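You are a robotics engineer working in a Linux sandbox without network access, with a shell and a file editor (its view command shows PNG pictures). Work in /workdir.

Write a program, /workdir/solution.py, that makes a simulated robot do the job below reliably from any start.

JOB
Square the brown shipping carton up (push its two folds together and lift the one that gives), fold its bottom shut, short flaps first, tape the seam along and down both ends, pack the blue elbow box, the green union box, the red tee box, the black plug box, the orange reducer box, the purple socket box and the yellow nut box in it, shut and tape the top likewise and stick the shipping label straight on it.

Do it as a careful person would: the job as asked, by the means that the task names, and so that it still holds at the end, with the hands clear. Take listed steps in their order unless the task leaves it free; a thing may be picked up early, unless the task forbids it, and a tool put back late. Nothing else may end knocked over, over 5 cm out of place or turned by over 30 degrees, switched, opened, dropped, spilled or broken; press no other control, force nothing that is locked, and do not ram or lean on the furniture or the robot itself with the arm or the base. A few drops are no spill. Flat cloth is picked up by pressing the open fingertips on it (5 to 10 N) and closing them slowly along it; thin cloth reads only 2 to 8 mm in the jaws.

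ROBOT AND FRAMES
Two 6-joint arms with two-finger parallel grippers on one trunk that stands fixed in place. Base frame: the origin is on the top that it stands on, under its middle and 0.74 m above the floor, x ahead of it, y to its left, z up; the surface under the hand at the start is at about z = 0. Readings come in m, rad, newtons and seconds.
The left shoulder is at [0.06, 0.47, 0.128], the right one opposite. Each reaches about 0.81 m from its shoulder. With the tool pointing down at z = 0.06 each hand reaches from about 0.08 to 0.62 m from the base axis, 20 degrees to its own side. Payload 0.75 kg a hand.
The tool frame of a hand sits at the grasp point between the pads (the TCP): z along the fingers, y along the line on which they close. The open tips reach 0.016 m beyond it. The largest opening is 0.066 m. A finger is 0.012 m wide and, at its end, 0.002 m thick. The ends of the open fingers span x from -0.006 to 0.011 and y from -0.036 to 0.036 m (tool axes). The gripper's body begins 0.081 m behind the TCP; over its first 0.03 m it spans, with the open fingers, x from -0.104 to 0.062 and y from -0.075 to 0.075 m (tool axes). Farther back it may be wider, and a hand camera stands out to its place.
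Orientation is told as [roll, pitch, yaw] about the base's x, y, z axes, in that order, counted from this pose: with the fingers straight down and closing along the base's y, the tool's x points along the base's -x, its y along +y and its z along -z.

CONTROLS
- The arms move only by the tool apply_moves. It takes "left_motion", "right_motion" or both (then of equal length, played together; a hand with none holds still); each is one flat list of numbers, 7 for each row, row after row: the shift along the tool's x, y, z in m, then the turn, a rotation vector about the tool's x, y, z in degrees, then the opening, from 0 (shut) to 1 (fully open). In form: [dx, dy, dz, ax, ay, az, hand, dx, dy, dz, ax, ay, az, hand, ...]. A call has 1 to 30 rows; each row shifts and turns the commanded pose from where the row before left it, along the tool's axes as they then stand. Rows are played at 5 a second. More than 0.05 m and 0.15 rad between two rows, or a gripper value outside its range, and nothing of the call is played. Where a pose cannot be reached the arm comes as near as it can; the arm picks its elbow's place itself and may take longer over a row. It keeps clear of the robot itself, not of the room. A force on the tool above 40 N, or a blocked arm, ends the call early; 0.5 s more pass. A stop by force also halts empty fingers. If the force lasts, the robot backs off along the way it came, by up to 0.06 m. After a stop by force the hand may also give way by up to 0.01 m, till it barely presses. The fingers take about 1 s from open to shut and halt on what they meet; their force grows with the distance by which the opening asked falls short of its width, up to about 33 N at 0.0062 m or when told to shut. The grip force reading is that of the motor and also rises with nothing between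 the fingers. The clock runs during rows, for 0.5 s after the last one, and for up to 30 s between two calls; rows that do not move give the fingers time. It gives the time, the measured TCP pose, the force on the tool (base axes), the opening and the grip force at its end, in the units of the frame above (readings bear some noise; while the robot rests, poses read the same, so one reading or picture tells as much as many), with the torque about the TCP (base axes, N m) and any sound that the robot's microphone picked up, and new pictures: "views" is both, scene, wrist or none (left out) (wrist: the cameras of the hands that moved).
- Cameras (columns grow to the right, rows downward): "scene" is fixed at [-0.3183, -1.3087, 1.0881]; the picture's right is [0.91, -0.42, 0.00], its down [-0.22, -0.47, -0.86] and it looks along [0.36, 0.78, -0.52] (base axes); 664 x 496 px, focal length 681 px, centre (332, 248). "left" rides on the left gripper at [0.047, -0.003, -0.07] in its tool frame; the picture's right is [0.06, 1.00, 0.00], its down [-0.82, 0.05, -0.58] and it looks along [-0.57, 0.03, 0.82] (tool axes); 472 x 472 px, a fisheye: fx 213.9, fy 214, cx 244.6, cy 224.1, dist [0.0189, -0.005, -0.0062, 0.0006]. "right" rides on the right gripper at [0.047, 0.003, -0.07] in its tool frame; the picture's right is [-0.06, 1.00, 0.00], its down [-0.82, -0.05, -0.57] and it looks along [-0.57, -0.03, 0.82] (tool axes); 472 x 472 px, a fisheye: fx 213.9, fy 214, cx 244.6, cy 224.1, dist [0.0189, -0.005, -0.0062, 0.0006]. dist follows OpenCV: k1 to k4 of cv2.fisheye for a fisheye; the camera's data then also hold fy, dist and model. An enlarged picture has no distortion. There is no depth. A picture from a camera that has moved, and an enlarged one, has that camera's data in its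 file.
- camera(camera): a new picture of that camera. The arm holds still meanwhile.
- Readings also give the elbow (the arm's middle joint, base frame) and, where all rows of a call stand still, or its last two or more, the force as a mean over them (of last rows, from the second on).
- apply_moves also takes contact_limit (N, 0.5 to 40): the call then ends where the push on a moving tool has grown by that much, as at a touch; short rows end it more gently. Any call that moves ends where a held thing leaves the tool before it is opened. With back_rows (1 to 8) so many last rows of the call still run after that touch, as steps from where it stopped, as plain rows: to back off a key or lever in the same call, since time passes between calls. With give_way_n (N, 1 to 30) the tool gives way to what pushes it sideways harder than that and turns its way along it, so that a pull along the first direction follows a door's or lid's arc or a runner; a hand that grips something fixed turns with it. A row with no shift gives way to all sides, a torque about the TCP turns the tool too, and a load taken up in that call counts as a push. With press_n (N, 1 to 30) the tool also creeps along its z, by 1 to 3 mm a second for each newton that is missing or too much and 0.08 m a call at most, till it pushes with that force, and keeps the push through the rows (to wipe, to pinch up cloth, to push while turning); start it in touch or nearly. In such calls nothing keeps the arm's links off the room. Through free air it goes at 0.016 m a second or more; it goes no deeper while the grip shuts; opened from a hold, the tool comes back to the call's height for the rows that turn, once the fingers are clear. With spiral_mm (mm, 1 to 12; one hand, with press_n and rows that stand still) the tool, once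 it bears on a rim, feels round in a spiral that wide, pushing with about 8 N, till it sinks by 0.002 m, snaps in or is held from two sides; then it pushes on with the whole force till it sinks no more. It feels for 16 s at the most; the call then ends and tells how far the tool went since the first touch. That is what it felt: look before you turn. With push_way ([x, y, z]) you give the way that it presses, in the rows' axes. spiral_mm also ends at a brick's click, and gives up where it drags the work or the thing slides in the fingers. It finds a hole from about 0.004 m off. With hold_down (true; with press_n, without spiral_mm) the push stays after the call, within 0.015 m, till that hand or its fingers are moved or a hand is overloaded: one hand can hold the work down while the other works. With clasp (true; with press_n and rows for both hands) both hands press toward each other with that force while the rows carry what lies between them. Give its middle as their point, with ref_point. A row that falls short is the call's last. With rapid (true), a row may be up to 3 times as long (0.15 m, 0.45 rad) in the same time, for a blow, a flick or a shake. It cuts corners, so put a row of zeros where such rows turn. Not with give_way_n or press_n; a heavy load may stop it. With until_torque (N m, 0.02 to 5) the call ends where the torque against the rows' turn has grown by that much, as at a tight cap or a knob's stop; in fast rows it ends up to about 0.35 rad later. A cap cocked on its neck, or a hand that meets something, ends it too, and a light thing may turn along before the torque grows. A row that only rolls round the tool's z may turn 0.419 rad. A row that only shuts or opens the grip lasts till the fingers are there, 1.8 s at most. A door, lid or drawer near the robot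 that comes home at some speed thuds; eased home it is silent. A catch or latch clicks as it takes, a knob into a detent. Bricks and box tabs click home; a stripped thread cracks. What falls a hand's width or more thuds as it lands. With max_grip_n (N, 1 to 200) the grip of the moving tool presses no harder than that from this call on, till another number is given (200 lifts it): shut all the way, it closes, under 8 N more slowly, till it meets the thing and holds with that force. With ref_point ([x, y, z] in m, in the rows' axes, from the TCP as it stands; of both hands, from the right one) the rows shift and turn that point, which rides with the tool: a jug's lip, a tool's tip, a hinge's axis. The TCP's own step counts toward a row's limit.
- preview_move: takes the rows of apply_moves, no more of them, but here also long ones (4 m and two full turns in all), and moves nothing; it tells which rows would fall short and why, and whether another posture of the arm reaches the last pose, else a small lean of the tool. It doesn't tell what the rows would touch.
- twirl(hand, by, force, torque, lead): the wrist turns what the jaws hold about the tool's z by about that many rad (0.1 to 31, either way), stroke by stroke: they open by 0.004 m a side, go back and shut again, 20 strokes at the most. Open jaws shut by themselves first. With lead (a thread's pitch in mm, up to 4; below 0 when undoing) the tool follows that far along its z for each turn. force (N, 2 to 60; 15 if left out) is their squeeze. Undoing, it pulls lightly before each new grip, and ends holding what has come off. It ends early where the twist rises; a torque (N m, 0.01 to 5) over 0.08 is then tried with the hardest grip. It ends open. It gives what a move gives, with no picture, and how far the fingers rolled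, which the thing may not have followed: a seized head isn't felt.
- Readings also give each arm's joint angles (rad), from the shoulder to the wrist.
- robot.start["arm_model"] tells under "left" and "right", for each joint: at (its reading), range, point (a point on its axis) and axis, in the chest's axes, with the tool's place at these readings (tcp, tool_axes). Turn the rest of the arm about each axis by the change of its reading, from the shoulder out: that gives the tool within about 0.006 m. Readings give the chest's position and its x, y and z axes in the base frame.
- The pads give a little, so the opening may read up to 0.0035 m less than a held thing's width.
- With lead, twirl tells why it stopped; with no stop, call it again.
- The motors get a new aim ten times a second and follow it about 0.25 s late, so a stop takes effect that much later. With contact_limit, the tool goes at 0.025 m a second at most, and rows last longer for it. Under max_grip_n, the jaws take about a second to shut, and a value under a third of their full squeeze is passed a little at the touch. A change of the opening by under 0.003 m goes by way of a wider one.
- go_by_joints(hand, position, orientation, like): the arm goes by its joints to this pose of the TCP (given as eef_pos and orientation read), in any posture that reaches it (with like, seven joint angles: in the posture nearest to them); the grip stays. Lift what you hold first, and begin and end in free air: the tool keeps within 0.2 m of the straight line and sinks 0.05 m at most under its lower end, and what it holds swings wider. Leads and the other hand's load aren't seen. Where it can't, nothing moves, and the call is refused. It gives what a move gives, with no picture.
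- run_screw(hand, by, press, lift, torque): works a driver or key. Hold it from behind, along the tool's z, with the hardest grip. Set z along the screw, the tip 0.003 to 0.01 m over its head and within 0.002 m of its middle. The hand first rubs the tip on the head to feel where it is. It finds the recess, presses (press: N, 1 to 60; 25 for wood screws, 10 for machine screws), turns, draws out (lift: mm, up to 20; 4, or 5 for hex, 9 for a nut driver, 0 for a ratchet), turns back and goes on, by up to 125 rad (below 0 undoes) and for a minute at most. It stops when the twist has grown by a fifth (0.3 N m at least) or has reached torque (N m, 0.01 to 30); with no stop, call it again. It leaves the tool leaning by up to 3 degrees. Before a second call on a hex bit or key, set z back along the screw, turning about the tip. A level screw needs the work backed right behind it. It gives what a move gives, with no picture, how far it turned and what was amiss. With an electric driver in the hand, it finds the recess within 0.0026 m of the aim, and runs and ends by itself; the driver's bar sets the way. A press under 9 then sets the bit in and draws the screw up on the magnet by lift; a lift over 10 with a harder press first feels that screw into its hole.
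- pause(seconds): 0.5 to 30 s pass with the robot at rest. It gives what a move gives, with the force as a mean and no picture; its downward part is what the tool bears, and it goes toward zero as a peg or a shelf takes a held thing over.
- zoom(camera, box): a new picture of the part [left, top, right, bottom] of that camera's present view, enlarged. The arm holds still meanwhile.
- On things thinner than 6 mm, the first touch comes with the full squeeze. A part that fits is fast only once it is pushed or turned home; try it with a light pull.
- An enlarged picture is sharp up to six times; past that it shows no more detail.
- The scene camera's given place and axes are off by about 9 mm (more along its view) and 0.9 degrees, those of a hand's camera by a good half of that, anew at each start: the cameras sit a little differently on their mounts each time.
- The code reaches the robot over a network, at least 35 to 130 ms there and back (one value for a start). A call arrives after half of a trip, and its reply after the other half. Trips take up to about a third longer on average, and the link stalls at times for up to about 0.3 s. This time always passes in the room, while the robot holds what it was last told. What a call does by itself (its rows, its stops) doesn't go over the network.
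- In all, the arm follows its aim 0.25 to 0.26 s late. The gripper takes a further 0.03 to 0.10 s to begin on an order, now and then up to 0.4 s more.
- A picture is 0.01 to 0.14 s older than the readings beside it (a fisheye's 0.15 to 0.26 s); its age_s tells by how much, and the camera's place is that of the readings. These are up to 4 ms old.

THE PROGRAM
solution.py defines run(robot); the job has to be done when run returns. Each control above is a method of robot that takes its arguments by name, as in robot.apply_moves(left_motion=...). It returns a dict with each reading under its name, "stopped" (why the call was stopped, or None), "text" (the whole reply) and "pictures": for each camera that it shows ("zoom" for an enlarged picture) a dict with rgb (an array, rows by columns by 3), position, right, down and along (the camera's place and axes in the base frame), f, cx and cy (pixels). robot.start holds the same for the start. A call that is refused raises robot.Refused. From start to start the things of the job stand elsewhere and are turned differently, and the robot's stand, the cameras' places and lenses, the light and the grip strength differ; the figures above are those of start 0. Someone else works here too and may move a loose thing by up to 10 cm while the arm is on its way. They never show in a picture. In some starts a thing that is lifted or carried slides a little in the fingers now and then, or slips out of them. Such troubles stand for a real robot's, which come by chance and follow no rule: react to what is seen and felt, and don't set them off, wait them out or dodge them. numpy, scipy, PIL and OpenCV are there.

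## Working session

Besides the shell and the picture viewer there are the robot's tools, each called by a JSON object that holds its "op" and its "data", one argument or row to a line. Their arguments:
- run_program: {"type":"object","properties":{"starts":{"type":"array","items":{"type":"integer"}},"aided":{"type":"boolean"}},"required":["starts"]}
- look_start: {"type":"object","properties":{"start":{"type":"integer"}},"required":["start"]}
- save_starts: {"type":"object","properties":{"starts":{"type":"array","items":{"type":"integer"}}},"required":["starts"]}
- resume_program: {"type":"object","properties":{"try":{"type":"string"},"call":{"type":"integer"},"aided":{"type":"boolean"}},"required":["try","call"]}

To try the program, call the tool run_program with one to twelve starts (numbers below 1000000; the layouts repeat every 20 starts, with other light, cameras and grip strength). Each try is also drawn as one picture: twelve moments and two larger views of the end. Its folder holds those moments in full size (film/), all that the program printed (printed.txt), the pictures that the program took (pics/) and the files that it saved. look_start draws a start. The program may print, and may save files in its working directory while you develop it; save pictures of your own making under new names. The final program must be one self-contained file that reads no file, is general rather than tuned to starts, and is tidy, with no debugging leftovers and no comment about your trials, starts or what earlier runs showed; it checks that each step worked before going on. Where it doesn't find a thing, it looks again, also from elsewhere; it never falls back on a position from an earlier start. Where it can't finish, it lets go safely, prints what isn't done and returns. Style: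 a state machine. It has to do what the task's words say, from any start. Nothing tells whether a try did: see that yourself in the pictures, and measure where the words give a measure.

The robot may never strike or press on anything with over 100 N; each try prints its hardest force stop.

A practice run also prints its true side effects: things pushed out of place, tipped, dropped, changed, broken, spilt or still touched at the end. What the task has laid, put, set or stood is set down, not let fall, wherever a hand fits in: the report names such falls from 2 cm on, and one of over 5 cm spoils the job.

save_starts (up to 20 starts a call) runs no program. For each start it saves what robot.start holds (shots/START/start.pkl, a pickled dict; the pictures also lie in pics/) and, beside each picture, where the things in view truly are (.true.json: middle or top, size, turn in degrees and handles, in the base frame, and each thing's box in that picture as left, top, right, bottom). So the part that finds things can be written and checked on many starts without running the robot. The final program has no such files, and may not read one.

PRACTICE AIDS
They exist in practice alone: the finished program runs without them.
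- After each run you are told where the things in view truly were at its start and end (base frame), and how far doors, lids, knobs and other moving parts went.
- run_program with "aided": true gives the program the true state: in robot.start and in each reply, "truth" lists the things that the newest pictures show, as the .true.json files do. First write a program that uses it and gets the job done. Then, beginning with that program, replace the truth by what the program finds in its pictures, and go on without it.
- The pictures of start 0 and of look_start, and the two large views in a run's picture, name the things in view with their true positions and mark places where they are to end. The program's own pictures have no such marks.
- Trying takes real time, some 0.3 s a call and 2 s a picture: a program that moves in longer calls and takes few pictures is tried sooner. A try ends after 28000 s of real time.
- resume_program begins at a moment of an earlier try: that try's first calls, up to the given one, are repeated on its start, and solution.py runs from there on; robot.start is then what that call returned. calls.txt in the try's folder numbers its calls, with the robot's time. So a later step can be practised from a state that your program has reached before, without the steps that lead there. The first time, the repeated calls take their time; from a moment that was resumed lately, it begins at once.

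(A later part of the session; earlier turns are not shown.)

```bash
cd /workdir; cat src/k_squaring.py; cat src/y_job.py
```

```text
# ---------------------------------------------------------------- squaring the carton up

FLAT_LENGTH, FLAT_DEPTH = LENGTH + WIDTH, 2 * ON_FLAPS
WORK_PLACE = np.array([0.3, 0.0, -50.0])
RAISED, OVERFOLD = 80, 49


def placed(points, place):
    """Points of the carton's frame, for a place (x, y, azimuth in degrees)."""
    return points @ turn(2, place[2] * DEG).T + [place[0], place[1], 0]


def place_of(state):
    return np.array([state[0], state[1], state[3] / DEG])


def carton_noise(shift=0.0, yaw=0.0, skew=0.0, upper=(0, 0, 0, 0), tilt=0.0, lift=0.0):
    return np.r_[shift, shift, lift, np.array([yaw, tilt, tilt, skew, *upper]) * DEG]


class Squaring(Carrying):
    def obstacles(self):
        return self.belief.solids([n for n in ("feeder", "leaflet", "gun") if n in self.belief
                                   and n not in self.belief.holder]) + FIXTURES

    def work_cost(self, place):
        """How badly a place suits the standing carton: it needs room all round, and for the gun at its far end."""
        gun_room = np.array([(s, w, z) for s, z in ((0.14, 0.06), (0.17, 0.06), (0.25, 0.14), (0.25, 0.24)) for w in (-0.03, 0.03)])
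        gap = gaps_to(placed(np.vstack([rim(LENGTH + 0.02, WIDTH + 0.02, 0.03), gun_room]), place), self.obstacles()).min()
        return norm((place - WORK_PLACE) / [0.04, 0.07, 11]) + max(0, 0.03 - gap) / 0.012

    def work_place(self):
        steps = itertools.product((0, -0.02, -0.04, 0.02), np.arange(-0.02, 0.13, 0.02), (0, 5, -5))
        return min((WORK_PLACE + step for step in steps), key=self.work_cost)

    def work_plots(self):
        place = self.work_place()
        return [plot(np.r_[place[:2], 0], (place[2] + turned) * DEG, 0.36, 0.2) for turned in (0, 45, 90, 135)]

    def flat_plots(self, place):
        """The bench that is needed for sliding the flat carton to a place and for the left hand beside it."""
        start = place_of(self.belief["carton"])
        stops = [start + t * (place - start) for t in (0.25, 0.6, 1)]
        plots = [plot(np.r_[stop[:2], 0], stop[2] * DEG, FLAT_LENGTH + 0.012, FLAT_DEPTH + 0.012) for stop in stops]
        return plots + [plot(placed(-(FLAT_LENGTH / 2 + 0.06) * X, place), place[2] * DEG, 0.13, 0.05)]

    def flat_place(self):
        """Where the flat carton is best opened: near where it lies, with room for both hands at its folds."""
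        belief, obstacles = self.belief, self.obstacles()
        start, outline = place_of(belief["carton"]), rim(FLAT_LENGTH, FLAT_DEPTH, 0.008)
        boxes = np.array([belief.pose(name)[0] for name in BOXES])
        now = gaps_to(placed(outline, start), obstacles).min()
        ranked = []
        for place in [start, *map(np.array, itertools.product((0.27, 0.3, 0.33), np.arange(0, 0.25, 0.02), range(-110, -69, 10)))]:
            gaps = [gaps_to(placed(outline, start + t * (place - start)), obstacles).min() for t in (0.2, 0.5, 1)]
            beside = gaps_to(placed(np.array([[FLAT_LENGTH / 2 + 0.08, 0, 0.05]]), place), obstacles)[0]
            if min(gaps) > min(now, 0.008) - 0.002 and gaps[2] > 0.012 and beside > 0.03:
                moved = norm((place - start) / [0.2, 0.2, 50])
                ranked.append((moved + 0.5 * (moved > 0) + 0.25 * (gaps_to(boxes, self.flat_plots(place)) < 0.03).sum(), place))
        best = None
        for cost, place in sorted(ranked, key=lambda r: r[0])[:120]:
            if best is not None and cost > best[0]:
                break
            state = lying_carton(place, place[2] * DEG, FOLDED_FLAT)
            try:
                scores = [c.score for c in self.arms.choose(self.options(lambda h, *v: self.squaring(h, *v, state), self.FLIPS),
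                                                            ("carton", *BOXES)).values()]
                state = lying_carton(placed(-WIDTH / 2 * X, place), place[2] * DEG, 85 * DEG)
                scores += [c.score for c in self.arms.choose(self.options(lambda h, *v: self.standing_up(h, *v, state), self.PINCHES),
                                                             ("carton", *BOXES), other=False).values()]
            except Trouble:
                continue
            cost += 2.5 * max(0, 0.75 - min(scores))
            if best is None or cost < best[0]:
                best = cost, place
        if best is None:
            raise Trouble("there is no room to open the carton")
        return best[1]

    def sliding(self, hand, lean, roll, goal):
        start = place_of(self.belief["carton"])

        def at(t, z):
            place = start + t * (goal - start)
            R = turn(2, place[2] * DEG) @ turn(1, -lean * SIDE[hand] * DEG) @ turn(2, roll * DEG) @ FINGERS_DOWN
            return tip_pose(placed(np.array([-0.105 * SIDE[hand], 0, z]), place), R, 0.03)

        top = 2 * CARD + 0.001
        return {"hover": [at(0, 0.08)], "down": [at(0, 0.03), at(0, top)],
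                "slide": [at(t, top) for t in (0.5, 1)], "leave": [at(1, 0.08)]}

    def slide_flat(self, goal):
        """Drag the flat carton with both hands' fingertips pressed on it."""
        arms = self.arms
        variants = [(abs(lean - 15) / 100, lean, roll, goal) for lean in (15, 0, 25) for roll in (0, 180, 90, -90)]
        script = self.prepare("carton", self.sliding, dict.fromkeys(HANDS, variants))
        script.run("down")
        self.bear_down(HANDS, 0.0035)
        sunk = {h: arms.pose(h).p[2] - script.stages[h]["down"][-1].p[2] for h in HANDS}
        state = self.belief["carton"]
        way = norm(goal[:2] - state[:2])
        self.belief.loosen("carton", carton_noise(0.005 + 0.1 * way, 3))
        state[[0, 1, 3]] = goal * [1, 1, DEG]
        arms.follow(step=0.01, **{h: [pose._replace(p=pose.p + sunk[h] * Z) for pose in script.stages[h]["slide"]] for h in HANDS})
        script.run("leave", step=0.025)
        self.inspect("carton")

    def make_room(self):
        """Carry boxes aside and slide the flat carton to where both of its folds can be reached."""
        goal = self.flat_place()
        for _ in range(3):
            self.clear_boxes(self.flat_plots(goal) + self.work_plots())
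            if norm((place_of(self.belief["carton"]) - goal) / [0.015, 0.012, 5]) < 1:
                return
            self.slide_flat(goal)
        raise Trouble("the flat carton does not slide to its place")

    FLIPS = dict.fromkeys(HANDS, [(0, False), (0, True)])

    def squaring(self, hand, flip, state=None, height=0.007, push=0.0, bench=0.0):
        """The left fingertips stand as a stop at one fold; the right ones push the other fold and lift it."""
        state = self.belief["carton"] if state is None else state
        u = heading(state[3] / DEG)
        left_fold = state[:3] * FLAT - (LENGTH + WIDTH * np.cos(state[SKEW])) / 2 * u + bench * Z
        pivot = left_fold + (LENGTH - 0.007) * u
        R = rolled(frame(heading(state[3] / DEG + 90 - 90 * SIDE[hand], 55), -u), flip)

        def at(origin, along, z):
            return tip_pose(origin + along * u + z * Z, R, 0.0)

        def arc(radius, angles):
            return [at(pivot, radius * np.cos(a * DEG), radius * np.sin(a * DEG)) for a in angles]

        if hand == "left":
            over = arc(LENGTH + 0.001, 180 - np.linspace(0, OVERFOLD, 9))
            return {"hover": [at(left_fold, -0.012, 0.07)], "down": [at(left_fold, -0.008, 0.02), at(left_fold, -0.008, 0.0)],
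                    "push": [], "lift": [], "raise": [], "over": over[1:], "back": over[-2::-1],
                    "leave": [at(left_fold, -0.035, 0.07), at(left_fold, -0.03, 0.15)]}
        fold = pivot + WIDTH * np.cos(state[SKEW]) * u
        upright = arc(0.143, [RAISED])[0]
        return {"hover": [at(fold, 0.025, 0.07)], "down": [at(fold, 0.025, 0.02), at(fold, 0.025, 0.0)],
                "push": [at(fold, 0.025, height), at(fold, -0.012 - push, height)],
                "lift": [at(fold, -d - push, height + z) for d, z in ((0.015, 0.015), (0.019, 0.03), (0.023, 0.045))],
                "raise": arc(0.143, (30, 45, 60, 70, RAISED)), "over": [], "back": [],
                "leave": [upright._replace(p=upright.p + 0.05 * u), upright._replace(p=upright.p + 0.06 * u + 0.04 * Z)]}

    def expect_lying(self, left_fold, skew, doubt):
        """The carton lies on its front wall, opened to about this angle."""
        belief = self.belief
        yaw = belief["carton"][3]

        def state(angle):
            return lying_carton(left_fold + (LENGTH + WIDTH * np.cos(angle * DEG)) / 2 * heading(yaw / DEG), yaw, angle * DEG)

        belief.set("carton", state(skew), np.r_[carton_noise(0.004, 2, 0.5, [0.5] * 4, 0.3, 0.001), np.full(4, 0.01)])
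        belief.stretch("carton", (state(skew + doubt) - state(skew - doubt)) / 2)
        return state

    def square(self, attempt=0):
        """Push the folds together, lift the one that gives, and bend the walls past square so that they stay."""
        arms, belief = self.arms, self.belief
        variants = self.prepare("carton", self.squaring, self.FLIPS).variants
        script = self.script(self.squaring, variants)
        script.run("down")
        self.bear_down(HANDS, 0.002)
        bench = {h: (arms.pose(h).p + arms.pose(h).R @ TIP_AT + arms.held_back(h))[2] for h in HANDS}
        height, push = (0.007, 0.009, 0.005, 0.008)[attempt % 4], 0.004 * min(attempt, 2)
        script = self.script(lambda h, flip: self.squaring(h, flip, None, height, push, bench[h]), variants)
        left_fold = (arms.pose("left").p + arms.pose("left").R @ TIP_AT) * FLAT
        script.run("push", "lift", step=0.005)
        lying = self.expect_lying(left_fold, 18, 5)
        self.glance("carton", ["right"], guesses=[lying(2), lying(9), lying(28)])
        if belief["carton"][SKEW] < 7 * DEG:
            arms.follow(step=0.008, right=script.stages["right"]["push"][::-1])
            self.expect_lying(left_fold, 2, 1)
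            raise Trouble("the fold did not give")
        self.expect_lying(left_fold, RAISED, 10)
        script.run("raise", step=0.01)
        for hold in (25, 1, 1):
            script.run("over")
            arms.pause(hold)
            script.run("back")
        script.run("leave", step=0.025)
        lying = self.expect_lying(left_fold, RAISED, 6)
        self.inspect("carton", guesses=[lying(angle) for angle in (2, 30, 50, 65)])
        if belief["carton"][SKEW] < 66 * DEG:
            raise Trouble("the carton did not stay square")

    PINCHES = {"left": [(abs(slant - 45) / 60, flip, slant) for flip in (False, True) for slant in (45, 55, 35)]}

    def standing_up(self, hand, flip, slant, state=None):
        """Pinch the uppermost of the near flaps and swing the carton up onto its far flaps."""
        state = self.belief["carton"] if state is None else state
        goal, skew = self.goal_place, state[SKEW]
        grip = np.array([WIDTH / 2 * np.cos(skew) - 0.025, WIDTH / 2 * np.sin(skew) + CARD / 2, LONG_HINGE + 0.044])
        foot = np.array([0, -state[2], -ON_FLAPS])
        first = state[:3] + attitude(state) @ foot
        last = placed(foot * FLAT, goal)

        def at(t, lift, opening, back=0.0):
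            R = turn(2, state[3] + t * wrap(goal[2] * DEG - state[3])) @ turn(0, (1 - t) * np.pi / 2)
            dip = 8 * DEG * max(0, 1 - 3 * t)
            fingers = np.array([np.cos(slant * DEG), -np.sin(dip), -np.sin(slant * DEG)])
            tool_R = R @ rolled(frame(fingers, Y), flip)
            return Pose(first + t * (last - first) + lift * Z + R @ (grip - foot) - back * tool_R[:, 2], tool_R, opening)

        return {"hover": [at(0, 0, 0.05, 0.085)], "in": [at(0, 0, 0.05)],
                "swing": [at(t, 0.02, 0.0) for t in np.arange(1, 10) / 9], "down": [at(1, -0.001, 0.0)],
                "open": [at(1, 0, 0.045)] * 2, "leave": [at(1, 0.03, 0.045, 0.07)]}

    def stand_up(self):
        arms, belief = self.arms, self.belief
        self.goal_place = self.work_place()
        self.rest("right")
        script = self.prepare("carton", self.standing_up, self.PINCHES, ignore=[("carton", i) for i in range(12)])
        script.run("in", step=0.02, slack=0.008)
        arms.grip(left=0.0)
        if not 0.001 < arms.width("left") < 0.007:
            arms.grip(left=0.05)
            raise Trouble("the flap was missed")
        lying = belief["carton"].copy()
        standing = np.r_[self.goal_place[:2], ON_FLAPS, self.goal_place[2] * DEG, 0, 0, lying[SKEW:]]
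        belief.set("carton", standing, np.r_[carton_noise(0.008, 5, 4, [2] * 4, 0.3, 0.001), np.full(4, 0.02)])
        self.eyes.doubts = [lying]
        script.run("swing", step=0.02)
        script.run("down", "open", "leave", step=0.015)
        self.inspect("carton")
        if abs(belief["carton"][4]) > 10 * DEG:
            raise Trouble("the carton does not stand")


# ---------------------------------------------------------------- the job

class Job(Squaring):
    """A state machine: each state does one step, checks it, and names the next state."""

    TRIES = 4

    def __init__(self, robot):
        super().__init__(robot)
        self.state, self.failures = "survey", collections.Counter()
        self.packed, self.goal_place = [], WORK_PLACE

    def do_survey(self):
        self.survey()
        return "make_room"

    def do_make_room(self):
        self.make_room()
        return "square"

    def do_square(self):
        self.square(self.failures["square"])
        return "stand_up"

    def do_stand_up(self):
        self.stand_up()
        return "done"

    def recover(self):
        """Get the hands clear after trouble, and doubt what they may have pushed."""
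        for h in HANDS:
            if Room(self.arms, h).gaps(self.arms.posture(h))[0] < 0.02:
                self.withdraw(h)
        if "carton" in self.belief:
            self.belief.loosen("carton", carton_noise(0.005, 3))

    def step(self):
        try:
            self.state = getattr(self, "do_" + self.state)()
        except (Trouble, self.robot.Refused) as trouble:
            self.failures[self.state] += 1
            print(f"{self.state}: {trouble}")
            self.recover()
            if self.failures[self.state] >= self.TRIES:
                print("Not done:", self.state)
                self.state = "done"

    def run(self):
        while self.state != "done":
            self.step()


def run(robot):
    Job(robot).run()
```

```bash
cd /workdir; cat src/a_geometry.py src/c_things.py src/h_handwork.py
```

```text
"""Set up, tape, pack, close and label a shipping carton with two arms.

The job is a state machine (class Job). It rests on three layers:
  Belief and Eyes  keep one Gaussian estimate of the things, the cameras' mounts and the
                   arms' reading errors, and refine it by fitting model edges to pictures;
  Arms             moves the true fingertips, and plans joint paths round all that is known;
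  the skills       each do one piece of handwork and are checked by looking afterwards.
Lengths are in metres; angles in the skills are in degrees, elsewhere in radians.
"""
import collections
import itertools

import cv2
import numpy as np

cv2.setNumThreads(1)

DEG = np.pi / 180
X, Y, Z = np.eye(3)
FLAT = np.array([1.0, 1.0, 0.0])
HANDS = ("left", "right")
SIDE = {"left": 1, "right": -1}
OTHER = {"left": "right", "right": "left"}


class Trouble(Exception):
    """A step could not be done as planned."""


class Slipped(Trouble):
    """A thing has left the fingers."""

    def __init__(self, name):
        super().__init__(f"the {name} slipped out of the fingers")
        self.name = name


class NoPath(Trouble):
    """The planner found no way between two postures."""


# ---------------------------------------------------------------- geometry

def norm(v):
    return float(np.linalg.norm(v))


def unit(v):
    v = np.asarray(v, float)
    return v / (np.linalg.norm(v, axis=-1, keepdims=True) + 1e-12)


def wrap(angle, period=2 * np.pi):
    return (angle + period / 2) % period - period / 2


def rot(vector):
    return cv2.Rodrigues(np.asarray(vector, float))[0]


def rotvec(R):
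    return cv2.Rodrigues(np.ascontiguousarray(R))[0].ravel()


def turn(axis, angle):
    """Rotation about base axis 0, 1 or 2; an array of angles gives an array of matrices."""
    c, s = np.cos(angle), np.sin(angle)
    i, j = (axis + 1) % 3, (axis + 2) % 3
    R = np.zeros(np.shape(angle) + (3, 3))
    R[..., axis, axis] = 1
    R[..., i, i] = R[..., j, j] = c
    R[..., j, i], R[..., i, j] = s, -s
    return R


def cross(a, b):
    return np.array([a[1] * b[2] - a[2] * b[1], a[2] * b[0] - a[0] * b[2], a[0] * b[1] - a[1] * b[0]])


def frame(z, y):
    """Tool axes with the fingers along z, closing as nearly as possible along y."""
    z = unit(z)
    y = unit(y - z * (y @ z))
    return np.column_stack([cross(y, z), y, z])


def heading(azimuth, pitch=0.0):
    """Unit vector of an azimuth and a downward pitch, both in degrees."""
    a, p = azimuth * DEG, pitch * DEG
    return np.array([np.cos(a) * np.cos(p), np.sin(a) * np.cos(p), -np.sin(p)])


def azimuth_of(v):
    return np.arctan2(v[1], v[0]) / DEG


def ramp(value, zero, one):
    return np.clip((value - zero) / (one - zero), 0, 1)


# ---------------------------------------------------------------- models of the things

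class Solid:
    """A convex body between a lower and an upper outline, both counter-clockwise about its z."""

    def __init__(self, low, high, colour):
        low, high = np.array(low, float), np.array(high, float)
        k = len(low)
        i = np.arange(k)
        following = (i + 1) % k
        self.normals = np.vstack([unit(np.cross(low[following] - low, high - low)), -Z, Z])
        self.offsets = (self.normals * np.vstack([low, low[0], high[0]])).sum(axis=1)
        self.corners = np.vstack([low, high])
        self.starts = np.vstack([low, low, high])
        self.ends = np.vstack([high, low[following], high[following]])
        self.faces = np.column_stack([np.r_[i, i, i], np.r_[(i - 1) % k, np.full(k, k), np.full(k, k + 1)]])
        self.drawn = np.ones(3 * k, bool)
        self.half = np.abs(self.corners).max(axis=0)
        self.colour = colour

    def hit(self, origin, rays):
        """How far each ray runs before it enters the solid (inf if it misses), and through which face."""
        slope = rays @ self.normals.T
        slope[np.abs(slope) < 1e-9] = 1e-9
        t = (self.offsets - self.normals @ origin) / slope
        entering = np.where(slope < 0, t, -np.inf)
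        face = entering.argmax(axis=1)
        enter = entering[np.arange(len(rays)), face]
        leave = np.where(slope > 0, t, np.inf).min(axis=1)
        return np.where((enter < leave) & (enter > 0), enter, np.inf), face


def rectangle(x0, x1, y0, y1, z):
    return [(x0, y0, z), (x1, y0, z), (x1, y1, z), (x0, y1, z)]


def cuboid(x, y, z, colour, drawn=True):
    solid = Solid(*(rectangle(-x / 2, x / 2, -y / 2, y / 2, level) for level in (-z / 2, z / 2)), colour)
    solid.drawn[:] = drawn
    return solid


def cylinder(radius, length, colour, sides=20):
    ring = radius * turn(2, np.arange(sides) * 2 * np.pi / sides)[:, :, 0]
    return Solid(ring - length / 2 * Z, ring + length / 2 * Z, colour)


def attitude(state):
    """Axes of a state that begins x, y, z, yaw, roll, pitch."""
    return turn(2, state[3]) @ turn(1, state[5]) @ turn(0, state[4])


def as_state(p, R):
    return np.r_[p, np.arctan2(R[1, 0], R[0, 0]), np.arctan2(R[2, 1], R[2, 2]), -np.arcsin(np.clip(R[2, 0], -1, 1))]


class Rigid:
    """Solids fixed to one another; the state is x, y, z, yaw, roll, pitch."""

    def __init__(self, *parts):
        self.solids = [solid for solid, _ in parts]
        self.places = np.array([place for _, place in parts], float)

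    def place(self, state):
        R = attitude(state)
        return np.repeat(R[None], len(self.solids), axis=0), state[:3] + self.places @ R.T


LENGTH, WIDTH, CARD, FLAP = 0.22, 0.15, 0.004, 0.075
LONG_HINGE, SHORT_HINGE = 0.0507, 0.047
SKEW, UPPER, LOWER = 6, 7, 11
FRONT, RIGHT, BACK, LEFT = range(4)
ON_FLAPS, ON_BOTTOM = LONG_HINGE + FLAP, LONG_HINGE + CARD / 2


class Carton:
    """Four hinged walls and eight flaps.

    The state goes on with the angle between the front and the end walls, and the folds of the
    upper and the lower flaps (inward is positive) in the order front, right, back, left.
    The carton's x runs along the seam and its z toward the upper flaps.
    """

    def __init__(self):
        self.hinges = np.array([LONG_HINGE, SHORT_HINGE] * 2)
        walls = [cuboid(span, CARD, 2 * h, "card") for span, h in zip([LENGTH, WIDTH] * 2, self.hinges)]
        flaps = [cuboid(span, CARD, FLAP, "card") for span in [LENGTH, WIDTH - 0.006] * 2]
        self.solids = walls + flaps + flaps

    @staticmethod
    def folds(skew):
        across = WIDTH / 2 * np.array([np.cos(skew), np.sin(skew), 0])
        return np.array([i * LENGTH / 2 * X + j * across for i, j in ((-1, -1), (1, -1), (1, 1), (-1, 1))])

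    def place(self, state):
        folds = self.folds(state[SKEW])
        following = folds[[1, 2, 3, 0]]
        along = unit(following - folds)
        inward = np.column_stack([-along[:, 1], along[:, 0], np.zeros(4)])
        middles = (folds + following) / 2 - CARD / 2 * inward
        axes, centres = [np.stack([along, inward, np.tile(Z, (4, 1))], axis=2)], [middles]
        for first, up in ((UPPER, 1), (LOWER, -1)):
            c, s = np.cos(state[first:first + 4, None]), np.sin(state[first:first + 4, None])
            outward = c * up * Z + s * inward
            axes.append(np.stack([up * along, c * inward - s * up * Z, outward], axis=2))
            centres.append(middles + up * self.hinges[:, None] * Z + FLAP / 2 * outward)
        R = attitude(state)
        return R @ np.concatenate(axes), state[:3] + np.concatenate(centres) @ R.T


class Fingers:
    """A hand's two fingers in its tool frame; the state is the opening."""

    def __init__(self):
        self.solids = []
        for side in (1, -1):
            root, middle, end = ((x0, x1, *sorted((-0.001 * side, y * side))) for x0, x1, y in
                                 ((-0.022, 0.03, 0.055), (-0.008, 0.016, 0.021), (-0.0005, 0.009, 0.001)))
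            front = Solid(rectangle(*middle, -0.02), rectangle(*end, 0.02), "black")
            rear = Solid(rectangle(*root, -0.025), rectangle(*middle, 0.025), "black")
            front.drawn[4:8] = rear.drawn[:] = False
            self.solids += [front, rear]

    @staticmethod
    def place(state):
        y = state[0] / 2 + 0.001
        return np.array([np.eye(3)] * 4), np.array([(0, s * y, TIP - back) for s in (1, -1) for back in (0.02, 0.065)])


BOXES = ("blue", "green", "red", "black", "orange", "purple", "yellow")
BOX_SIZE = np.array([0.06, 0.042, 0.036])
FEEDER_SIZE, LABEL_ON_FEEDER = np.array([0.117, 0.1065, 0.073]), np.array([0, -0.026, 0.039])
LABEL_WIDTH, LABEL_LENGTH = 0.076, 0.114
ROLL, ROLLER = np.array([0.035, 0.0095, 0]), np.array([0.1415, -0.0495, 0])
ROLLER_RADIUS, GUN_WIDTH = 0.012, 0.058

MODELS = {name: Rigid((cuboid(*BOX_SIZE, name), (0, 0, 0))) for name in BOXES}
MODELS["carton"] = Carton()
MODELS["left fingers"] = MODELS["right fingers"] = Fingers()
MODELS["feeder"] = Rigid((cuboid(*FEEDER_SIZE, "slate"), (0, 0.0043, 0)),
                         (cuboid(LABEL_WIDTH, LABEL_LENGTH, 0.001, "paper"), LABEL_ON_FEEDER))
MODELS["label"] = Rigid((cuboid(LABEL_WIDTH, LABEL_LENGTH, 0.001, "paper"), (0, 0, 0)))
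MODELS["leaflet"] = Rigid((cuboid(0.1, 0.42, 0.302, "", False), (0.05, 0, 0.156)),
                          (cuboid(0.001, 0.099, 0.067, "card"), (-0.001, -0.1025, 0.0505)),
                          (cuboid(0.001, 0.08, 0.045, "card", False), (-0.001, 0.1, 0.055)),
                          (cuboid(0.001, 0.05, 0.035, "card", False), (-0.001, 0.151, 0.224)))
MODELS["gun"] = Rigid((cuboid(0.1235, 0.024, 0.034, "red"), (-0.092, -0.017, 0)),
                      (cylinder(0.053, 0.048, "tape"), ROLL),
                      (cylinder(0.037, 0.054, "red"), ROLL),
                      (cylinder(ROLLER_RADIUS, 0.052, "black", 12), ROLLER))

THINGS = ("carton", "gun", "feeder", "leaflet", *BOXES, "label")
MASS = {"gun": 0.35, **dict.fromkeys(BOXES, 0.05)}
CARRIED_BALLS = {name: np.array([[-0.013, 0, 0, 0.029], [0.013, 0, 0, 0.029]]) for name in BOXES}
CARRIED_BALLS["label"] = np.array([[0, y, 0, 0.04] for y in (-0.025, 0.025)])
CARRIED_BALLS["gun"] = np.array([[-0.138, -0.017, 0, 0.02], [-0.1, -0.017, 0, 0.02], [*ROLL, 0.057],
                                 [0.1, -0.025, 0, 0.028], *([*ROLLER[:2], z, 0.013] for z in (-0.016, 0.016))])


def fixture(centre, size, lean=0.0):
    return cuboid(*size, ""), turn(1, lean), np.array(centre, float)


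POLE = [fixture((-0.082, 0, 0.36), (0.042, 0.042, 0.68), -0.273), fixture((0, 0, 0.045), (0.09, 0.09, 0.09))]
ARM_BASE = {h: [fixture(SHOULDER[h] - 0.043 * Z, (0.1, 0.1, 0.17)), fixture(SHOULDER[h] - 0.11 * Z, (0.19, 0.19, 0.036)),
                fixture(SHOULDER[h] - [0.14, 0, 0.088], (0.14, 0.11, 0.08))] for h in HANDS}
FIXTURES = POLE + ARM_BASE["left"] + ARM_BASE["right"]


# ---------------------------------------------------------------- what all the skills share

BENCH_MIDDLE = np.array([0.3, 0.0, 0.0])


def vantage(target, azimuth, pitch, distance, roll=0.0, opening=FULL_OPENING):
    """The pose from which a hand's camera sees a point just clear of the fingers."""
    sight = heading(azimuth, pitch)
    R = rot(sight * roll * DEG) @ frame(sight, heading(azimuth + 90)) @ turn(1, 15 * DEG)
    return Pose(target - distance * sight - R @ CAMERA_AT["left"], R, opening)


def rolled(R, flip):
    return R @ HALF_ROLL if flip else R


class Script:
    """Named stages of poses for one or both hands."""

    def __init__(self, arms, stages, variants):
        self.arms, self.stages, self.variants = arms, stages, variants

    def run(self, *names, step=0.012, slack=None):
        """Play stages; slack is how far a hand may be held back at the end of each before it counts as jammed."""
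        for name in names:
            paths = {h: stages[name] for h, stages in self.stages.items() if stages.get(name)}
            self.arms.follow(step=step, **paths)
            if slack and max(norm(self.arms.held_back(h)) for h in paths) > slack:
                raise Trouble(f"a hand jammed at '{name}'")


class Handwork:
    def __init__(self, robot):
        self.robot, self.belief = robot, Belief()
        self.arms = Arms(robot, self.belief)
        self.eyes = Eyes(robot, self.arms)

    def open_to(self, openings):
        changed = {h: opening for h, opening in openings.items()
                   if abs(opening - self.arms.opening[h]) > 0.001 and not self.belief.held_by(h)}
        if changed:
            self.arms.grip(**changed)

    def go(self, choices):
        """Travel to the first poses of the choices. An idle arm that is in the way steps aside."""
        self.open_to({h: choice.option[1][0].opening for h, choice in choices.items()})
        pace = 0.6 if "gun" in self.belief.holder or "label" in self.belief.holder else 1.0
        goals = {h: choice.start for h, choice in choices.items()}
        for h, choice in choices.items():
            if OTHER[h] not in choices:
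                room = Room(self.arms, h)
                if ball_gaps(room.balls(choice.postures, choice.openings), room.other).min() < 0.05:
                    self.rest(OTHER[h])
        try:
            self.arms.travel(pace, **goals)
        except NoPath:
            self.rest(*HANDS)
            self.arms.travel(pace, **goals)

    def rest(self, *hands):
        """Bring hands out of the way, each over its own side of the bench."""
        for h in hands:
            spots = [(0.01 * k, [Pose(np.array([x, y * SIDE[h], z]), turn(1, -lean * DEG) @ FINGERS_DOWN, self.arms.opening[h])])
                     for k, (z, x, y, lean) in enumerate(itertools.product((0.24, 0.3), (0.36, 0.3), (0.42, 0.36), (20, 45)))]
            choice = self.arms.choose({h: spots}, other=False)[h]
            self.arms.travel(0.6 if self.belief.held_by(h) else 1.0, **{h: choice.start})

    def face(self, target, hands, attempt=0, distance=0.3, pitch=45):
        """Turn hand cameras on a point, from another side at each attempt."""
        options = {}
        for h in hands:
            bearing = azimuth_of(target - SHOULDER[h]) + (0, 30, -30, 55)[attempt % 4] * SIDE[h]
            options[h] = [(abs(aside) / 200 + abs(steeper) / 150 + abs(share - 1),
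                           [vantage(target, bearing + aside, min(88, pitch + steeper), share * distance)])
                          for aside in (0, -25, 25, -55, 55) for steeper in (0, 15, -15, 35) for share in (1, 0.8, 1.2)]
        self.go(self.arms.choose(options, other=False))

    def glance(self, name, hands, guesses=()):
        """Look at a thing from where the hands are, and with the scene camera."""
        radius = 0.24 if name in ("carton", "gun") else 0.14
        views = [self.eyes.look(h) for h in hands] + [self.eyes.close_up(self.belief.pose(name)[0], radius)]
        return self.eyes.study(views, guesses=guesses)

    def inspect(self, name, hands=HANDS, guesses=()):
        """Step back and look a thing over; if it does not show, look from elsewhere."""
        for attempt in range(4):
            target = self.belief.pose(name)[0]
            self.face(target + 0.3 * target[2] * Z, hands, attempt)
            match = self.glance(name, hands, guesses)
            if match.confirms(name):
                return match
            self.eyes.tumbled.add(name)
            if name != "carton" and attempt and self.search(name):
                return self.glance(name, hands)
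        raise Trouble(f"the {name} is not to be seen")

    def search(self, name):
        """Look the whole bench over for a thing."""
        spots = [np.array([x, y, 0.0]) for y in (0.38, 0.15, -0.2, -0.42) for x in (0.08, 0.25, 0.48)]
        usual = self.belief.pose(name)[0] if name in self.belief else np.array([0.3, 0.35 if name in BOXES else -0.3, 0])
        if self.seen(name, "scene"):
            return True
        for spot in sorted(spots, key=lambda spot: norm(spot - usual)):
            hand = "left" if spot[1] > 0 else "right"
            hand = OTHER[hand] if self.belief.held_by(hand) else hand
            try:
                self.face(spot, [hand], pitch=60)
            except Trouble:
                continue
            if self.seen(name, hand):
                return True
        return False

    def seen(self, name, camera):
        views = [self.eyes.look(camera)]
        return self.eyes.seek(name, views) and self.eyes.study(views).confirms(name)

    def options(self, maker, variants):
        """Options for Arms.choose from a maker of stages; the two hands' stages are padded to equal length."""
        made = {h: [(cost, maker(h, *variant), variant) for cost, *variant in variants[h]] for h in variants}
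        samples = [made[h][0][1] for h in made]
        lengths = {name: max(len(stages.get(name, ())) for stages in samples) for name in max(samples, key=len)}

        def flatten(stages):
            poses = []
            for name, length in lengths.items():
                poses += stages.get(name, [])
                poses += poses[-1:] * (length - len(stages.get(name, ())))
            return poses

        return {h: [(cost, flatten(stages), variant) for cost, stages, variant in made[h]] for h in made}

    def script(self, maker, variants):
        return Script(self.arms, {h: maker(h, *variant) for h, variant in variants.items()}, variants)

    def prepare(self, name, maker, variants, ignore=(), touch=None):
        """Choose how the hands work on a thing, go to the first poses, and aim anew after a last look.

        The maker gives a hand's stages for a variant; variants lists (cost, *variant) for each hand.
        """
        for _ in range(4):
            choices = self.arms.choose(self.options(maker, variants), ignore, touch or [name], other=False)
            self.go(choices)
            p, R = self.belief.pose(name)
            self.glance(name, list(variants))
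            now_p, now_R = self.belief.pose(name)
            if name in self.eyes.unsure:
                self.inspect(name, list(variants))
            elif norm(now_p - p) < 0.015 and norm(rotvec(R.T @ now_R)) < 8 * DEG:
                return self.script(maker, {h: choice.option[2] for h, choice in choices.items()})
        raise Trouble(f"the {name} does not stay in one place")

    def withdraw(self, hand, distance=0.07):
        """Draw a hand back from whatever it is at, by the first way that the arm can go."""
        pose = self.arms.pose(hand)
        back = -pose.R[:, 2]
        for share, way in itertools.product((1, 0.5), (back + 0.7 * Z, Z, back)):
            try:
                return self.arms.follow(must=False, **{hand: [Pose(pose.p + share * distance * unit(way))]})
            except Trouble:
                continue
        return False

    def bear_down(self, hands, depth, least=0.012):
        """Lower fingertips that are near a surface until their aim lies this deep in it."""
        for _ in range(4):
            lacking = {h: depth - self.arms.held_back(h)[2] for h in hands}
            if max(abs(value) for value in lacking.values()) < 0.0013:
                return
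            self.arms.follow(step=0.004, **{h: [Pose(self.arms.pose(h).p - np.clip(value, -least, least) * Z)]
                                            for h, value in lacking.items()})
```

```bash
cd /workdir; cat src/f_arms.py
```

```text
# ---------------------------------------------------------------- moving the arms

Pose = collections.namedtuple("Pose", "p R opening", defaults=(None, None, None))
TIP_AT = np.array([0.003, 0, TIP])


def tip_pose(point, R, opening=None):
    """The pose that brings the middle of the fingertips to a point."""
    return Pose(point - R @ TIP_AT, R, opening)


def between(a, b, t):
    return Pose(a.p + t * (b.p - a.p), a.R @ rot(t * rotvec(a.R.T @ b.R)), b.opening)


def steps_between(a, b, step, angle):
    return max(1, int(np.ceil(max(norm(b.p - a.p) / step, norm(rotvec(a.R.T @ b.R)) / angle) - 1e-6)))


def joint_leg(a, b, step):
    """Postures from a to b; where the wrist straightens, it alone moves, since its roll is not defined there."""
    corners = [a, b]
    if a[4] * b[4] < 0:
        straight, bend = a + (b - a) * a[4] / (a[4] - b[4]), np.eye(6)[4] * np.sign(a[4])
        corners = [a, straight + min(0.2, abs(a[4])) * bend, straight - min(0.2, abs(b[4])) * bend, b]
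    parts = [np.linspace(u, v, int(np.abs((v - u) * [2, 2, 1.7, 0.9, 1, 0.7]).max() / step) + 2)[1:]
             for u, v in zip(corners, corners[1:])]
    return np.vstack(parts)


class Room:
    """What one arm has to keep clear of."""

    def __init__(self, arms, hand, ignore=(), touch=(), other=True):
        """Things, or (thing, part) pairs, can be ignored; those to touch concern all but the fingers and their load."""
        belief, self.hand = arms.belief, hand
        self.opening = max(arms.opening[hand], arms.width(hand))
        self.carried, self.base = arms.carried(hand), belief.base(hand)
        solids, self.touched = ARM_BASE[hand] + ARM_BASE[OTHER[hand]] + POLE + arms.keep_out, []
        for name in belief.things():
            if name not in belief.holder and name not in ignore:
                own = [solid for i, solid in enumerate(belief.solids([name])) if (name, i) not in ignore]
                self.touched += range(len(solids), len(solids) + len(own)) if name in touch else []
                solids = solids + own
        self.halves = np.array([solid.half for solid, _, _ in solids])
        self.axes = np.hstack([R for _, R, _ in solids])
        self.origins = np.concatenate([p @ R for _, R, p in solids])
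        self.walls = arms.walls
        self.other = arms.balls(OTHER[hand])[None] if other else None

    def balls(self, q, opening=None):
        balls = arm_balls(self.hand, q, self.opening if opening is None else opening, self.carried)
        balls[..., :3] = balls[..., :3] @ self.base[0].T + self.base[1]
        return balls

    def gaps(self, q, opening=None, on_bench=False):
        """The least free space round the arm in each of an array of true postures."""
        balls = self.balls(q, opening)
        centres, radii = balls[..., :3], balls[..., 3]
        outside = np.abs(centres @ self.axes - self.origins).reshape(*radii.shape, -1, 3) - self.halves
        gaps = np.linalg.norm(np.maximum(outside, 0), axis=3) + np.minimum(outside.max(axis=3), 0) - radii[..., None]
        gaps[:, :UPPER_BALLS, :len(ARM_BASE[self.hand])] = 1
        gaps[:, :, :2 * len(ARM_BASE[self.hand]) + len(POLE)] -= 0.008
        gaps[:, FINGERS, self.touched] = gaps[:, LOAD, self.touched] = 1
        above = centres[..., 2] - radii
        if on_bench:
            above[:, FINGERS] = above[:, LOAD] = 1
        least = [gaps.min(axis=(1, 2)), above.min(axis=1),
                 ((self.walls - centres[..., :2]).min(axis=2) - radii).min(axis=1),
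                 ball_gaps(balls[:, :ARM_BALLS - 2], balls[:, ARM_BALLS:])]
        if self.other is not None:
            least.append(ball_gaps(balls, self.other))
        return np.min(least, axis=0)

    def route(self, start, goal, rng):
        """Corners of a clear path in joint space (a two-sided random tree, then shortened), or None."""
        end_gaps = self.gaps(np.array([start, goal]))

        def clear(a, b):
            q = joint_leg(a, b, 0.07)
            needed = np.minimum.reduce([np.full(len(q), 0.022)] + [
                gap - 0.002 + 0.03 * np.abs(q - end).max(axis=1) for end, gap in zip((start, goal), end_gaps)])
            return all((self.gaps(q[k::3]) >= needed[k::3]).all() for k in range(min(3, len(q))))

        def branch(tree, k):
            return (branch(tree, tree[k][1]) if k else []) + [tree[k][0]]

        def nearest(tree, q):
            return int(np.argmin([np.abs(node - q).sum() for node, _ in tree]))

        if clear(start, goal):
            return [start, goal]
        trees = [[(start, 0)], [(goal, 0)]]
        for k in range(700):
            tree, far = trees[k % 2], trees[1 - k % 2]
            aim = start + (goal - start) * rng.random() + rng.normal(size=6) * [0.5, 0.4, 0.4, 0.7, 0.7, 0.9] * (0.6 + k / 250)
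            parent = nearest(tree, aim)
            stride = aim - tree[parent][0]
            q = tree[parent][0] + stride * min(1, rng.choice([0.25, 0.6, 1.5]) / np.abs(stride).max())
            if joint_margin(q) < 0.08 or q[2] < 0.35 or abs(q[4]) < 0.2 or not clear(tree[parent][0], q):
                continue
            tree.append((q, parent))
            joint = nearest(far, q)
            if clear(q, far[joint][0]):
                path = branch(tree, len(tree) - 1) + branch(far, joint)[::-1]
                return self.shorten(path[::-1] if k % 2 else path, clear)
        return None

    @staticmethod
    def shorten(path, clear):
        short, i = [path[0]], 0
        while i < len(path) - 1:
            i = next(j for j in range(len(path) - 1, i, -1) if j == i + 1 or clear(path[i], path[j]))
            short.append(path[i])
        for _ in range(2):
            for i in range(1, len(short) - 1):
                q = (2 * short[i] + short[i - 1] + short[i + 1]) / 4
                if abs(q[4]) > 0.2 and clear(short[i - 1], q) and clear(q, short[i + 1]):
                    short[i] = q
        return short


Choice = collections.namedtuple("Choice", "score start postures openings option")


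class Arms:
    """Moves the true hands: the reading errors and the joints' lag are allowed for."""

    def __init__(self, robot, belief):
        self.robot, self.belief, self.reply = robot, belief, robot.start
        self.rng = np.random.default_rng(0)
        self.walls, self.keep_out = np.array([0.665, 0.585]), []
        self.opening = {h: min(FULL_OPENING, self.reply[h + "_width"]) for h in HANDS}
        self.command, self.aim, self.way, self.adrift = {}, {}, {}, set()
        self.heard, self.held_width = "", {}
        self.take(self.reply)
        for h in HANDS:
            self.start_from_reading(h)

    def take(self, reply):
        self.reply = {k: v for k, v in reply.items() if k != "pictures"}
        self.heard += reply.get("text") or ""
        for h in HANDS:
            joints = read_joints(reply, h)
            exact = inverse(h, *read_pose(reply, h), joints)
            self.belief.note_posture(h, joints if exact is None or np.abs(exact - joints).max() > 0.02 else exact)
            self.belief.set(h + " fingers", [max(0, reply[h + "_width"])], [0.0003])

    def settle(self, hand, picture):
        """A hand camera's picture tells where the arm has come to rest."""
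        R = frame(picture["along"], np.array(picture["down"], float)) @ CAMERA_AXES[hand].T
        q = inverse(hand, np.array(picture["position"]) - R @ CAMERA_AT[hand], R, self.belief.read[hand])
        if q is not None and np.abs(q - self.belief.read[hand]).max() < 0.2:
            self.belief.note_posture(hand, q)

    def start_from_reading(self, hand):
        self.command[hand] = read_pose(self.reply, hand)
        self.aim[hand], self.way[hand] = self.belief.read[hand].copy(), np.zeros(6)
        self.adrift.add(hand)

    def width(self, hand):
        return self.reply[hand + "_width"]

    def posture(self, hand):
        """The true posture that an arm aims at."""
        return self.aim[hand] + self.belief.joint_error(hand, self.aim[hand])

    def pose_of(self, hand, q):
        p, R = forward(hand, q)
        base_R, base_p = self.belief.base(hand)
        return Pose(base_R @ p + base_p, base_R @ R, self.opening[hand])

    def pose(self, hand):
        return self.pose_of(hand, self.posture(hand))

    def held_back(self, hand):
        """Where the TCP is less where it aims: a few millimetres in free air, more against something."""
        return forward(hand, self.belief.read[hand])[0] - forward(hand, self.aim[hand])[0]

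    def postures_for(self, hand, pose):
        base_R, base_p = self.belief.base(hand)
        return postures(hand, (pose.p - base_p) @ base_R, base_R.T @ pose.R)

    def solve(self, hand, pose, near):
        q = min(self.postures_for(hand, pose), key=lambda q: np.abs(q - near).sum(), default=None)
        return None if q is None or np.abs(q - near).max() > 1.6 else q

    def carried(self, hand):
        """Balls round what a hand holds, in its tool frame."""
        balls = []
        for name, holder in self.belief.holder.items():
            if holder == hand and name in CARRIED_BALLS:
                state, own = self.belief[name], CARRIED_BALLS[name]
                balls.append(np.column_stack([state[:3] + own[:, :3] @ attitude(state).T, own[:, 3]]))
        return balls

    def balls(self, hand):
        balls = arm_balls(hand, self.belief.true_joints(hand), self.width(hand), self.carried(hand))[0]
        base_R, base_p = self.belief.base(hand)
        balls[:, :3] = balls[:, :3] @ base_R.T + base_p
        return balls

    def limit_margin(self, hand, q):
        """Room to the joints' limits and to a stretched elbow, for true postures."""
        q = np.atleast_2d(q) - self.belief[hand][OFFSET]
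        return min(joint_margin(q).min(), q[:, 2].min() - 0.3)

    def rate(self, hand, options, room):
        """All usable ways to play one of the options (cost, poses, ...), the best first."""
        choices, here = [], self.posture(hand)
        for option in options:
            cost, poses = option[:2]
            openings = np.array([pose.opening or 0.0 for pose in poses])
            if self.belief.held_by(hand):
                openings = np.maximum(openings, self.width(hand))
            for start in self.postures_for(hand, poses[0]):
                path = [start]
                for pose in poses[1:]:
                    path.append(self.solve(hand, pose, path[-1]))
                    if path[-1] is None:
                        break
                else:
                    path = np.array(path)
                    margin = min(self.limit_margin(hand, path), np.abs(path[:, 4]).min() - 0.06)
                    gap = room.gaps(path, openings, on_bench=True).min() if margin > 0.03 else -1
                    if gap > 0.001:
                        score = min(margin / 0.2, gap / 0.02, 1) - cost - 0.01 * np.abs(start - here).sum()
                        choices.append(Choice(score, start, path, openings, option))
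        return sorted(choices, key=lambda choice: -choice.score)

    def choose(self, options, ignore=(), touch=(), other=True):
        """The best choice for each hand that has options; two hands' poses are paired off and must stay apart."""
        rooms = {h: Room(self, h, ignore, touch, other=other and len(options) == 1) for h in options}
        choices = {h: self.rate(h, options[h], rooms[h])[:10] for h in options}
        for h in options:
            if not choices[h]:
                raise Trouble(f"the {h} arm has no way to do this")
        if len(options) == 1:
            return {h: choices[h][0] for h in options}
        pairs = []
        for pair in itertools.product(*(choices[h] for h in HANDS)):
            gap = ball_gaps(*(rooms[h].balls(c.postures, c.openings) for h, c in zip(HANDS, pair))).min()
            if gap > 0:
                scores = [c.score for c in pair]
                pairs.append((min(scores) + 0.3 * max(scores) + 0.6 * min(1, gap / 0.015), pair))
        if not pairs:
            raise Trouble("the arms have no way to do this together")
        return dict(zip(HANDS, max(pairs, key=lambda scored: scored[0])[1]))

    def play(self, plans, **options):
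        """Run rows of (true posture, opening) for one or both hands. Tells whether they ran to their end."""
        count = max(len(plan) for plan in plans.values())
        rows, ways = [], {h: self.way[h] for h in plans}
        last = {h: (Pose(*self.command[h]), self.aim[h]) for h in plans}
        for k in range(count):
            row = {}
            for h, plan in plans.items():
                q, opening = plan[min(k, len(plan) - 1)]
                aim = q - self.belief.joint_error(h, q - self.belief[h][OFFSET])
                ways[h] = np.clip(ways[h] + (aim - last[h][1]) / 0.002, -1, 1)
                lag = joint_lag(gravity_torques(h, aim, self.belief.load[h]), ways[h])
                row[h] = Pose(*forward(h, aim - lag), opening), aim, ways[h]
            parts = max(steps_between(last[h][0], row[h][0], 0.047, 0.145) for h in plans)
            rows += [{h: (between(last[h][0], row[h][0], i / parts), *row[h][1:]) for h in plans}
                     for i in range(1, parts + 1)]
            last = row
        for first in range(0, len(rows), 30):
            motions = {h + "_motion": [] for h in plans}
            for row in rows[first:first + 30]:
                for h, (pose, self.aim[h], self.way[h]) in row.items():
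                    p, R = self.command[h]
                    numbers = np.r_[(pose.p - p) @ R, rotvec(R.T @ pose.R) / DEG, np.clip(pose.opening / FULL_OPENING, 0, 1)]
                    motions[h + "_motion"] += np.round(numbers, 7).tolist()
                    self.command[h], self.opening[h] = pose[:2], pose.opening
            self.take(self.robot.apply_moves(views="none", **motions, **options))
            astray = [h for h in plans if norm(self.held_back(h)) > 0.06
                      or np.abs(self.belief.read[h] - self.aim[h]).max() > 0.6]
            if self.reply["stopped"] or astray:
                for h in plans:
                    self.start_from_reading(h)
                self.check_loads()
                return False
        self.check_loads()
        return True

    def hold(self, name, hand, spread):
        self.belief.take_up(name, hand, spread)
        self.held_width[hand] = self.width(hand)

    def check_loads(self):
        for h in HANDS:
            name = self.belief.held_by(h)
            if name and self.width(h) < self.held_width[h] - 0.012:
                raise Slipped(name)

    def follow(self, step=0.02, must=True, **paths):
        """Move on straight lines through true poses; both hands' lists are played stage by stage together."""
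        now = {h: self.pose(h) for h in paths}
        near = {h: self.posture(h) for h in paths}
        plans = {h: [] for h in paths}
        for stage in itertools.zip_longest(*paths.values(), fillvalue=Pose()):
            goals = {h: Pose(*(old if new is None else new for old, new in zip(now[h], pose)))
                     for h, pose in zip(paths, stage)}
            count = max(steps_between(now[h], goals[h], step, 0.04 + 3.5 * step) for h in paths)
            for h in paths:
                for i in range(1, count + 1):
                    pose = between(now[h], goals[h], i / count)
                    near[h] = self.solve(h, pose, near[h])
                    if near[h] is None or joint_margin(near[h] - self.belief[h][OFFSET]) < 0.012:
                        raise Trouble(f"the {h} arm cannot follow the path")
                    plans[h].append((near[h], pose.opening))
            now = goals
        done = self.play(plans)
        if must and not done:
            raise Trouble("a move was stopped: " + str(self.reply["stopped"]))
        return done

    def grip(self, **openings):
        self.play({h: [(self.posture(h), opening)] * 2 for h, opening in openings.items()})

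    def pause(self, seconds):
        self.take(self.robot.pause(seconds=seconds))

    def regain(self, hand):
        """After a stop the robot's own aim is not known exactly; this sets it anew."""
        q = self.aim[hand]
        p, R = forward(hand, q - joint_lag(gravity_torques(hand, q, self.belief.load[hand]), np.zeros(6)))
        state = as_state(p, R @ FINGERS_DOWN)
        like = np.insert(q * ([-1, 1, 1, -1, 1, -1] if hand == "left" else 1), 2, 0)
        try:
            self.take(self.robot.go_by_joints(hand=hand, position=p.tolist(), orientation=state[[4, 5, 3]].tolist(),
                                              like=like.tolist()))
        except self.robot.Refused:
            return
        self.command[hand] = p, R
        self.adrift.discard(hand)
        if self.reply["stopped"]:
            self.start_from_reading(hand)

    def rows_along(self, hand, path, pace):
        dense = np.vstack([path[:1]] + [joint_leg(a, b, 0.02) for a, b in zip(path, path[1:])])
        elbow, _, tcp, frames = links(hand, dense)
        turned = np.linalg.norm(np.diff(frames[5], axis=0), axis=(1, 2)) / np.sqrt(2)
        effort = np.max([np.linalg.norm(np.diff(tcp, axis=0), axis=1) / 0.04, turned / 0.135,
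                         np.abs(np.diff(dense, axis=0)).max(axis=1) / 0.19], axis=0) / pace
        clock = np.r_[0, np.cumsum(effort)]
        count = int(clock[-1]) + 2
        speed = np.minimum(1, np.minimum(np.arange(count), np.arange(count)[::-1]) * 0.6 + 0.5)
        times = np.cumsum(speed) / speed.sum() * clock[-1]
        return np.column_stack([np.interp(times, clock, column) for column in dense.T])

    def travel(self, pace=1.0, ignore=(), **goals):
        """Bring one or both arms to true postures by planned paths that touch nothing."""
        for attempt in range(3):
            for h in goals:
                if h in self.adrift and Room(self, h, ignore).gaps(self.posture(h))[0] > 0.012:
                    self.regain(h)
            if all(self.run_plan(plan) for plan in self.plan(goals, pace, ignore)):
                short = [h for h in goals if norm(self.held_back(h)) > 0.012 + 0.03 * self.belief.load[h]]
                if not short:
                    return
                for h in short:
                    self.start_from_reading(h)
        raise Trouble("an arm did not arrive")

    def run_plan(self, plan):
        """Play rows of postures. Arms that meet something go back a little the way they came."""
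        plan = {h: np.vstack([self.posture(h), rows]) for h, rows in plan.items()}
        done = self.play({h: [(q, self.opening[h]) for q in rows[1:]] for h, rows in plan.items()})
        stopped = self.reply["stopped"]
        if stopped:
            reached = {h: np.abs(rows - self.posture(h)).sum(axis=1).argmin() for h, rows in plan.items()}
            self.play({h: [(q, self.opening[h]) for q in plan[h][:max(k, 1)][::-1][:4]] for h, k in reached.items()})
            if "upper arm" in stopped:
                self.walls[1] -= 0.01
            raise Trouble("an arm met something on its way")
        return done

    def plan(self, goals, pace, ignore):
        """Rows for the arms in turn, or for both at once where they stay well apart."""
        for order in itertools.permutations(goals):
            plans, rooms = {}, {}
            for h in order:
                rooms[h] = Room(self, h, ignore)
                if plans:
                    rooms[h].other = rooms[OTHER[h]].balls(goals[OTHER[h]])
                path = rooms[h].route(self.posture(h), goals[h], self.rng)
                if path is None:
                    break
                plans[h] = self.rows_along(h, np.array(path), pace)
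            else:
                if len(plans) == 2:
                    k = np.arange(max(len(rows) for rows in plans.values()))
                    gaps = ball_gaps(*(rooms[h].balls(plans[h][np.minimum(k, len(plans[h]) - 1)]) for h in HANDS))
                    if gaps.min() >= min(0.04, gaps[0], gaps[-1]):
                        return [plans]
                return [{h: plans[h]} for h in order]
        raise NoPath("no clear path")
```

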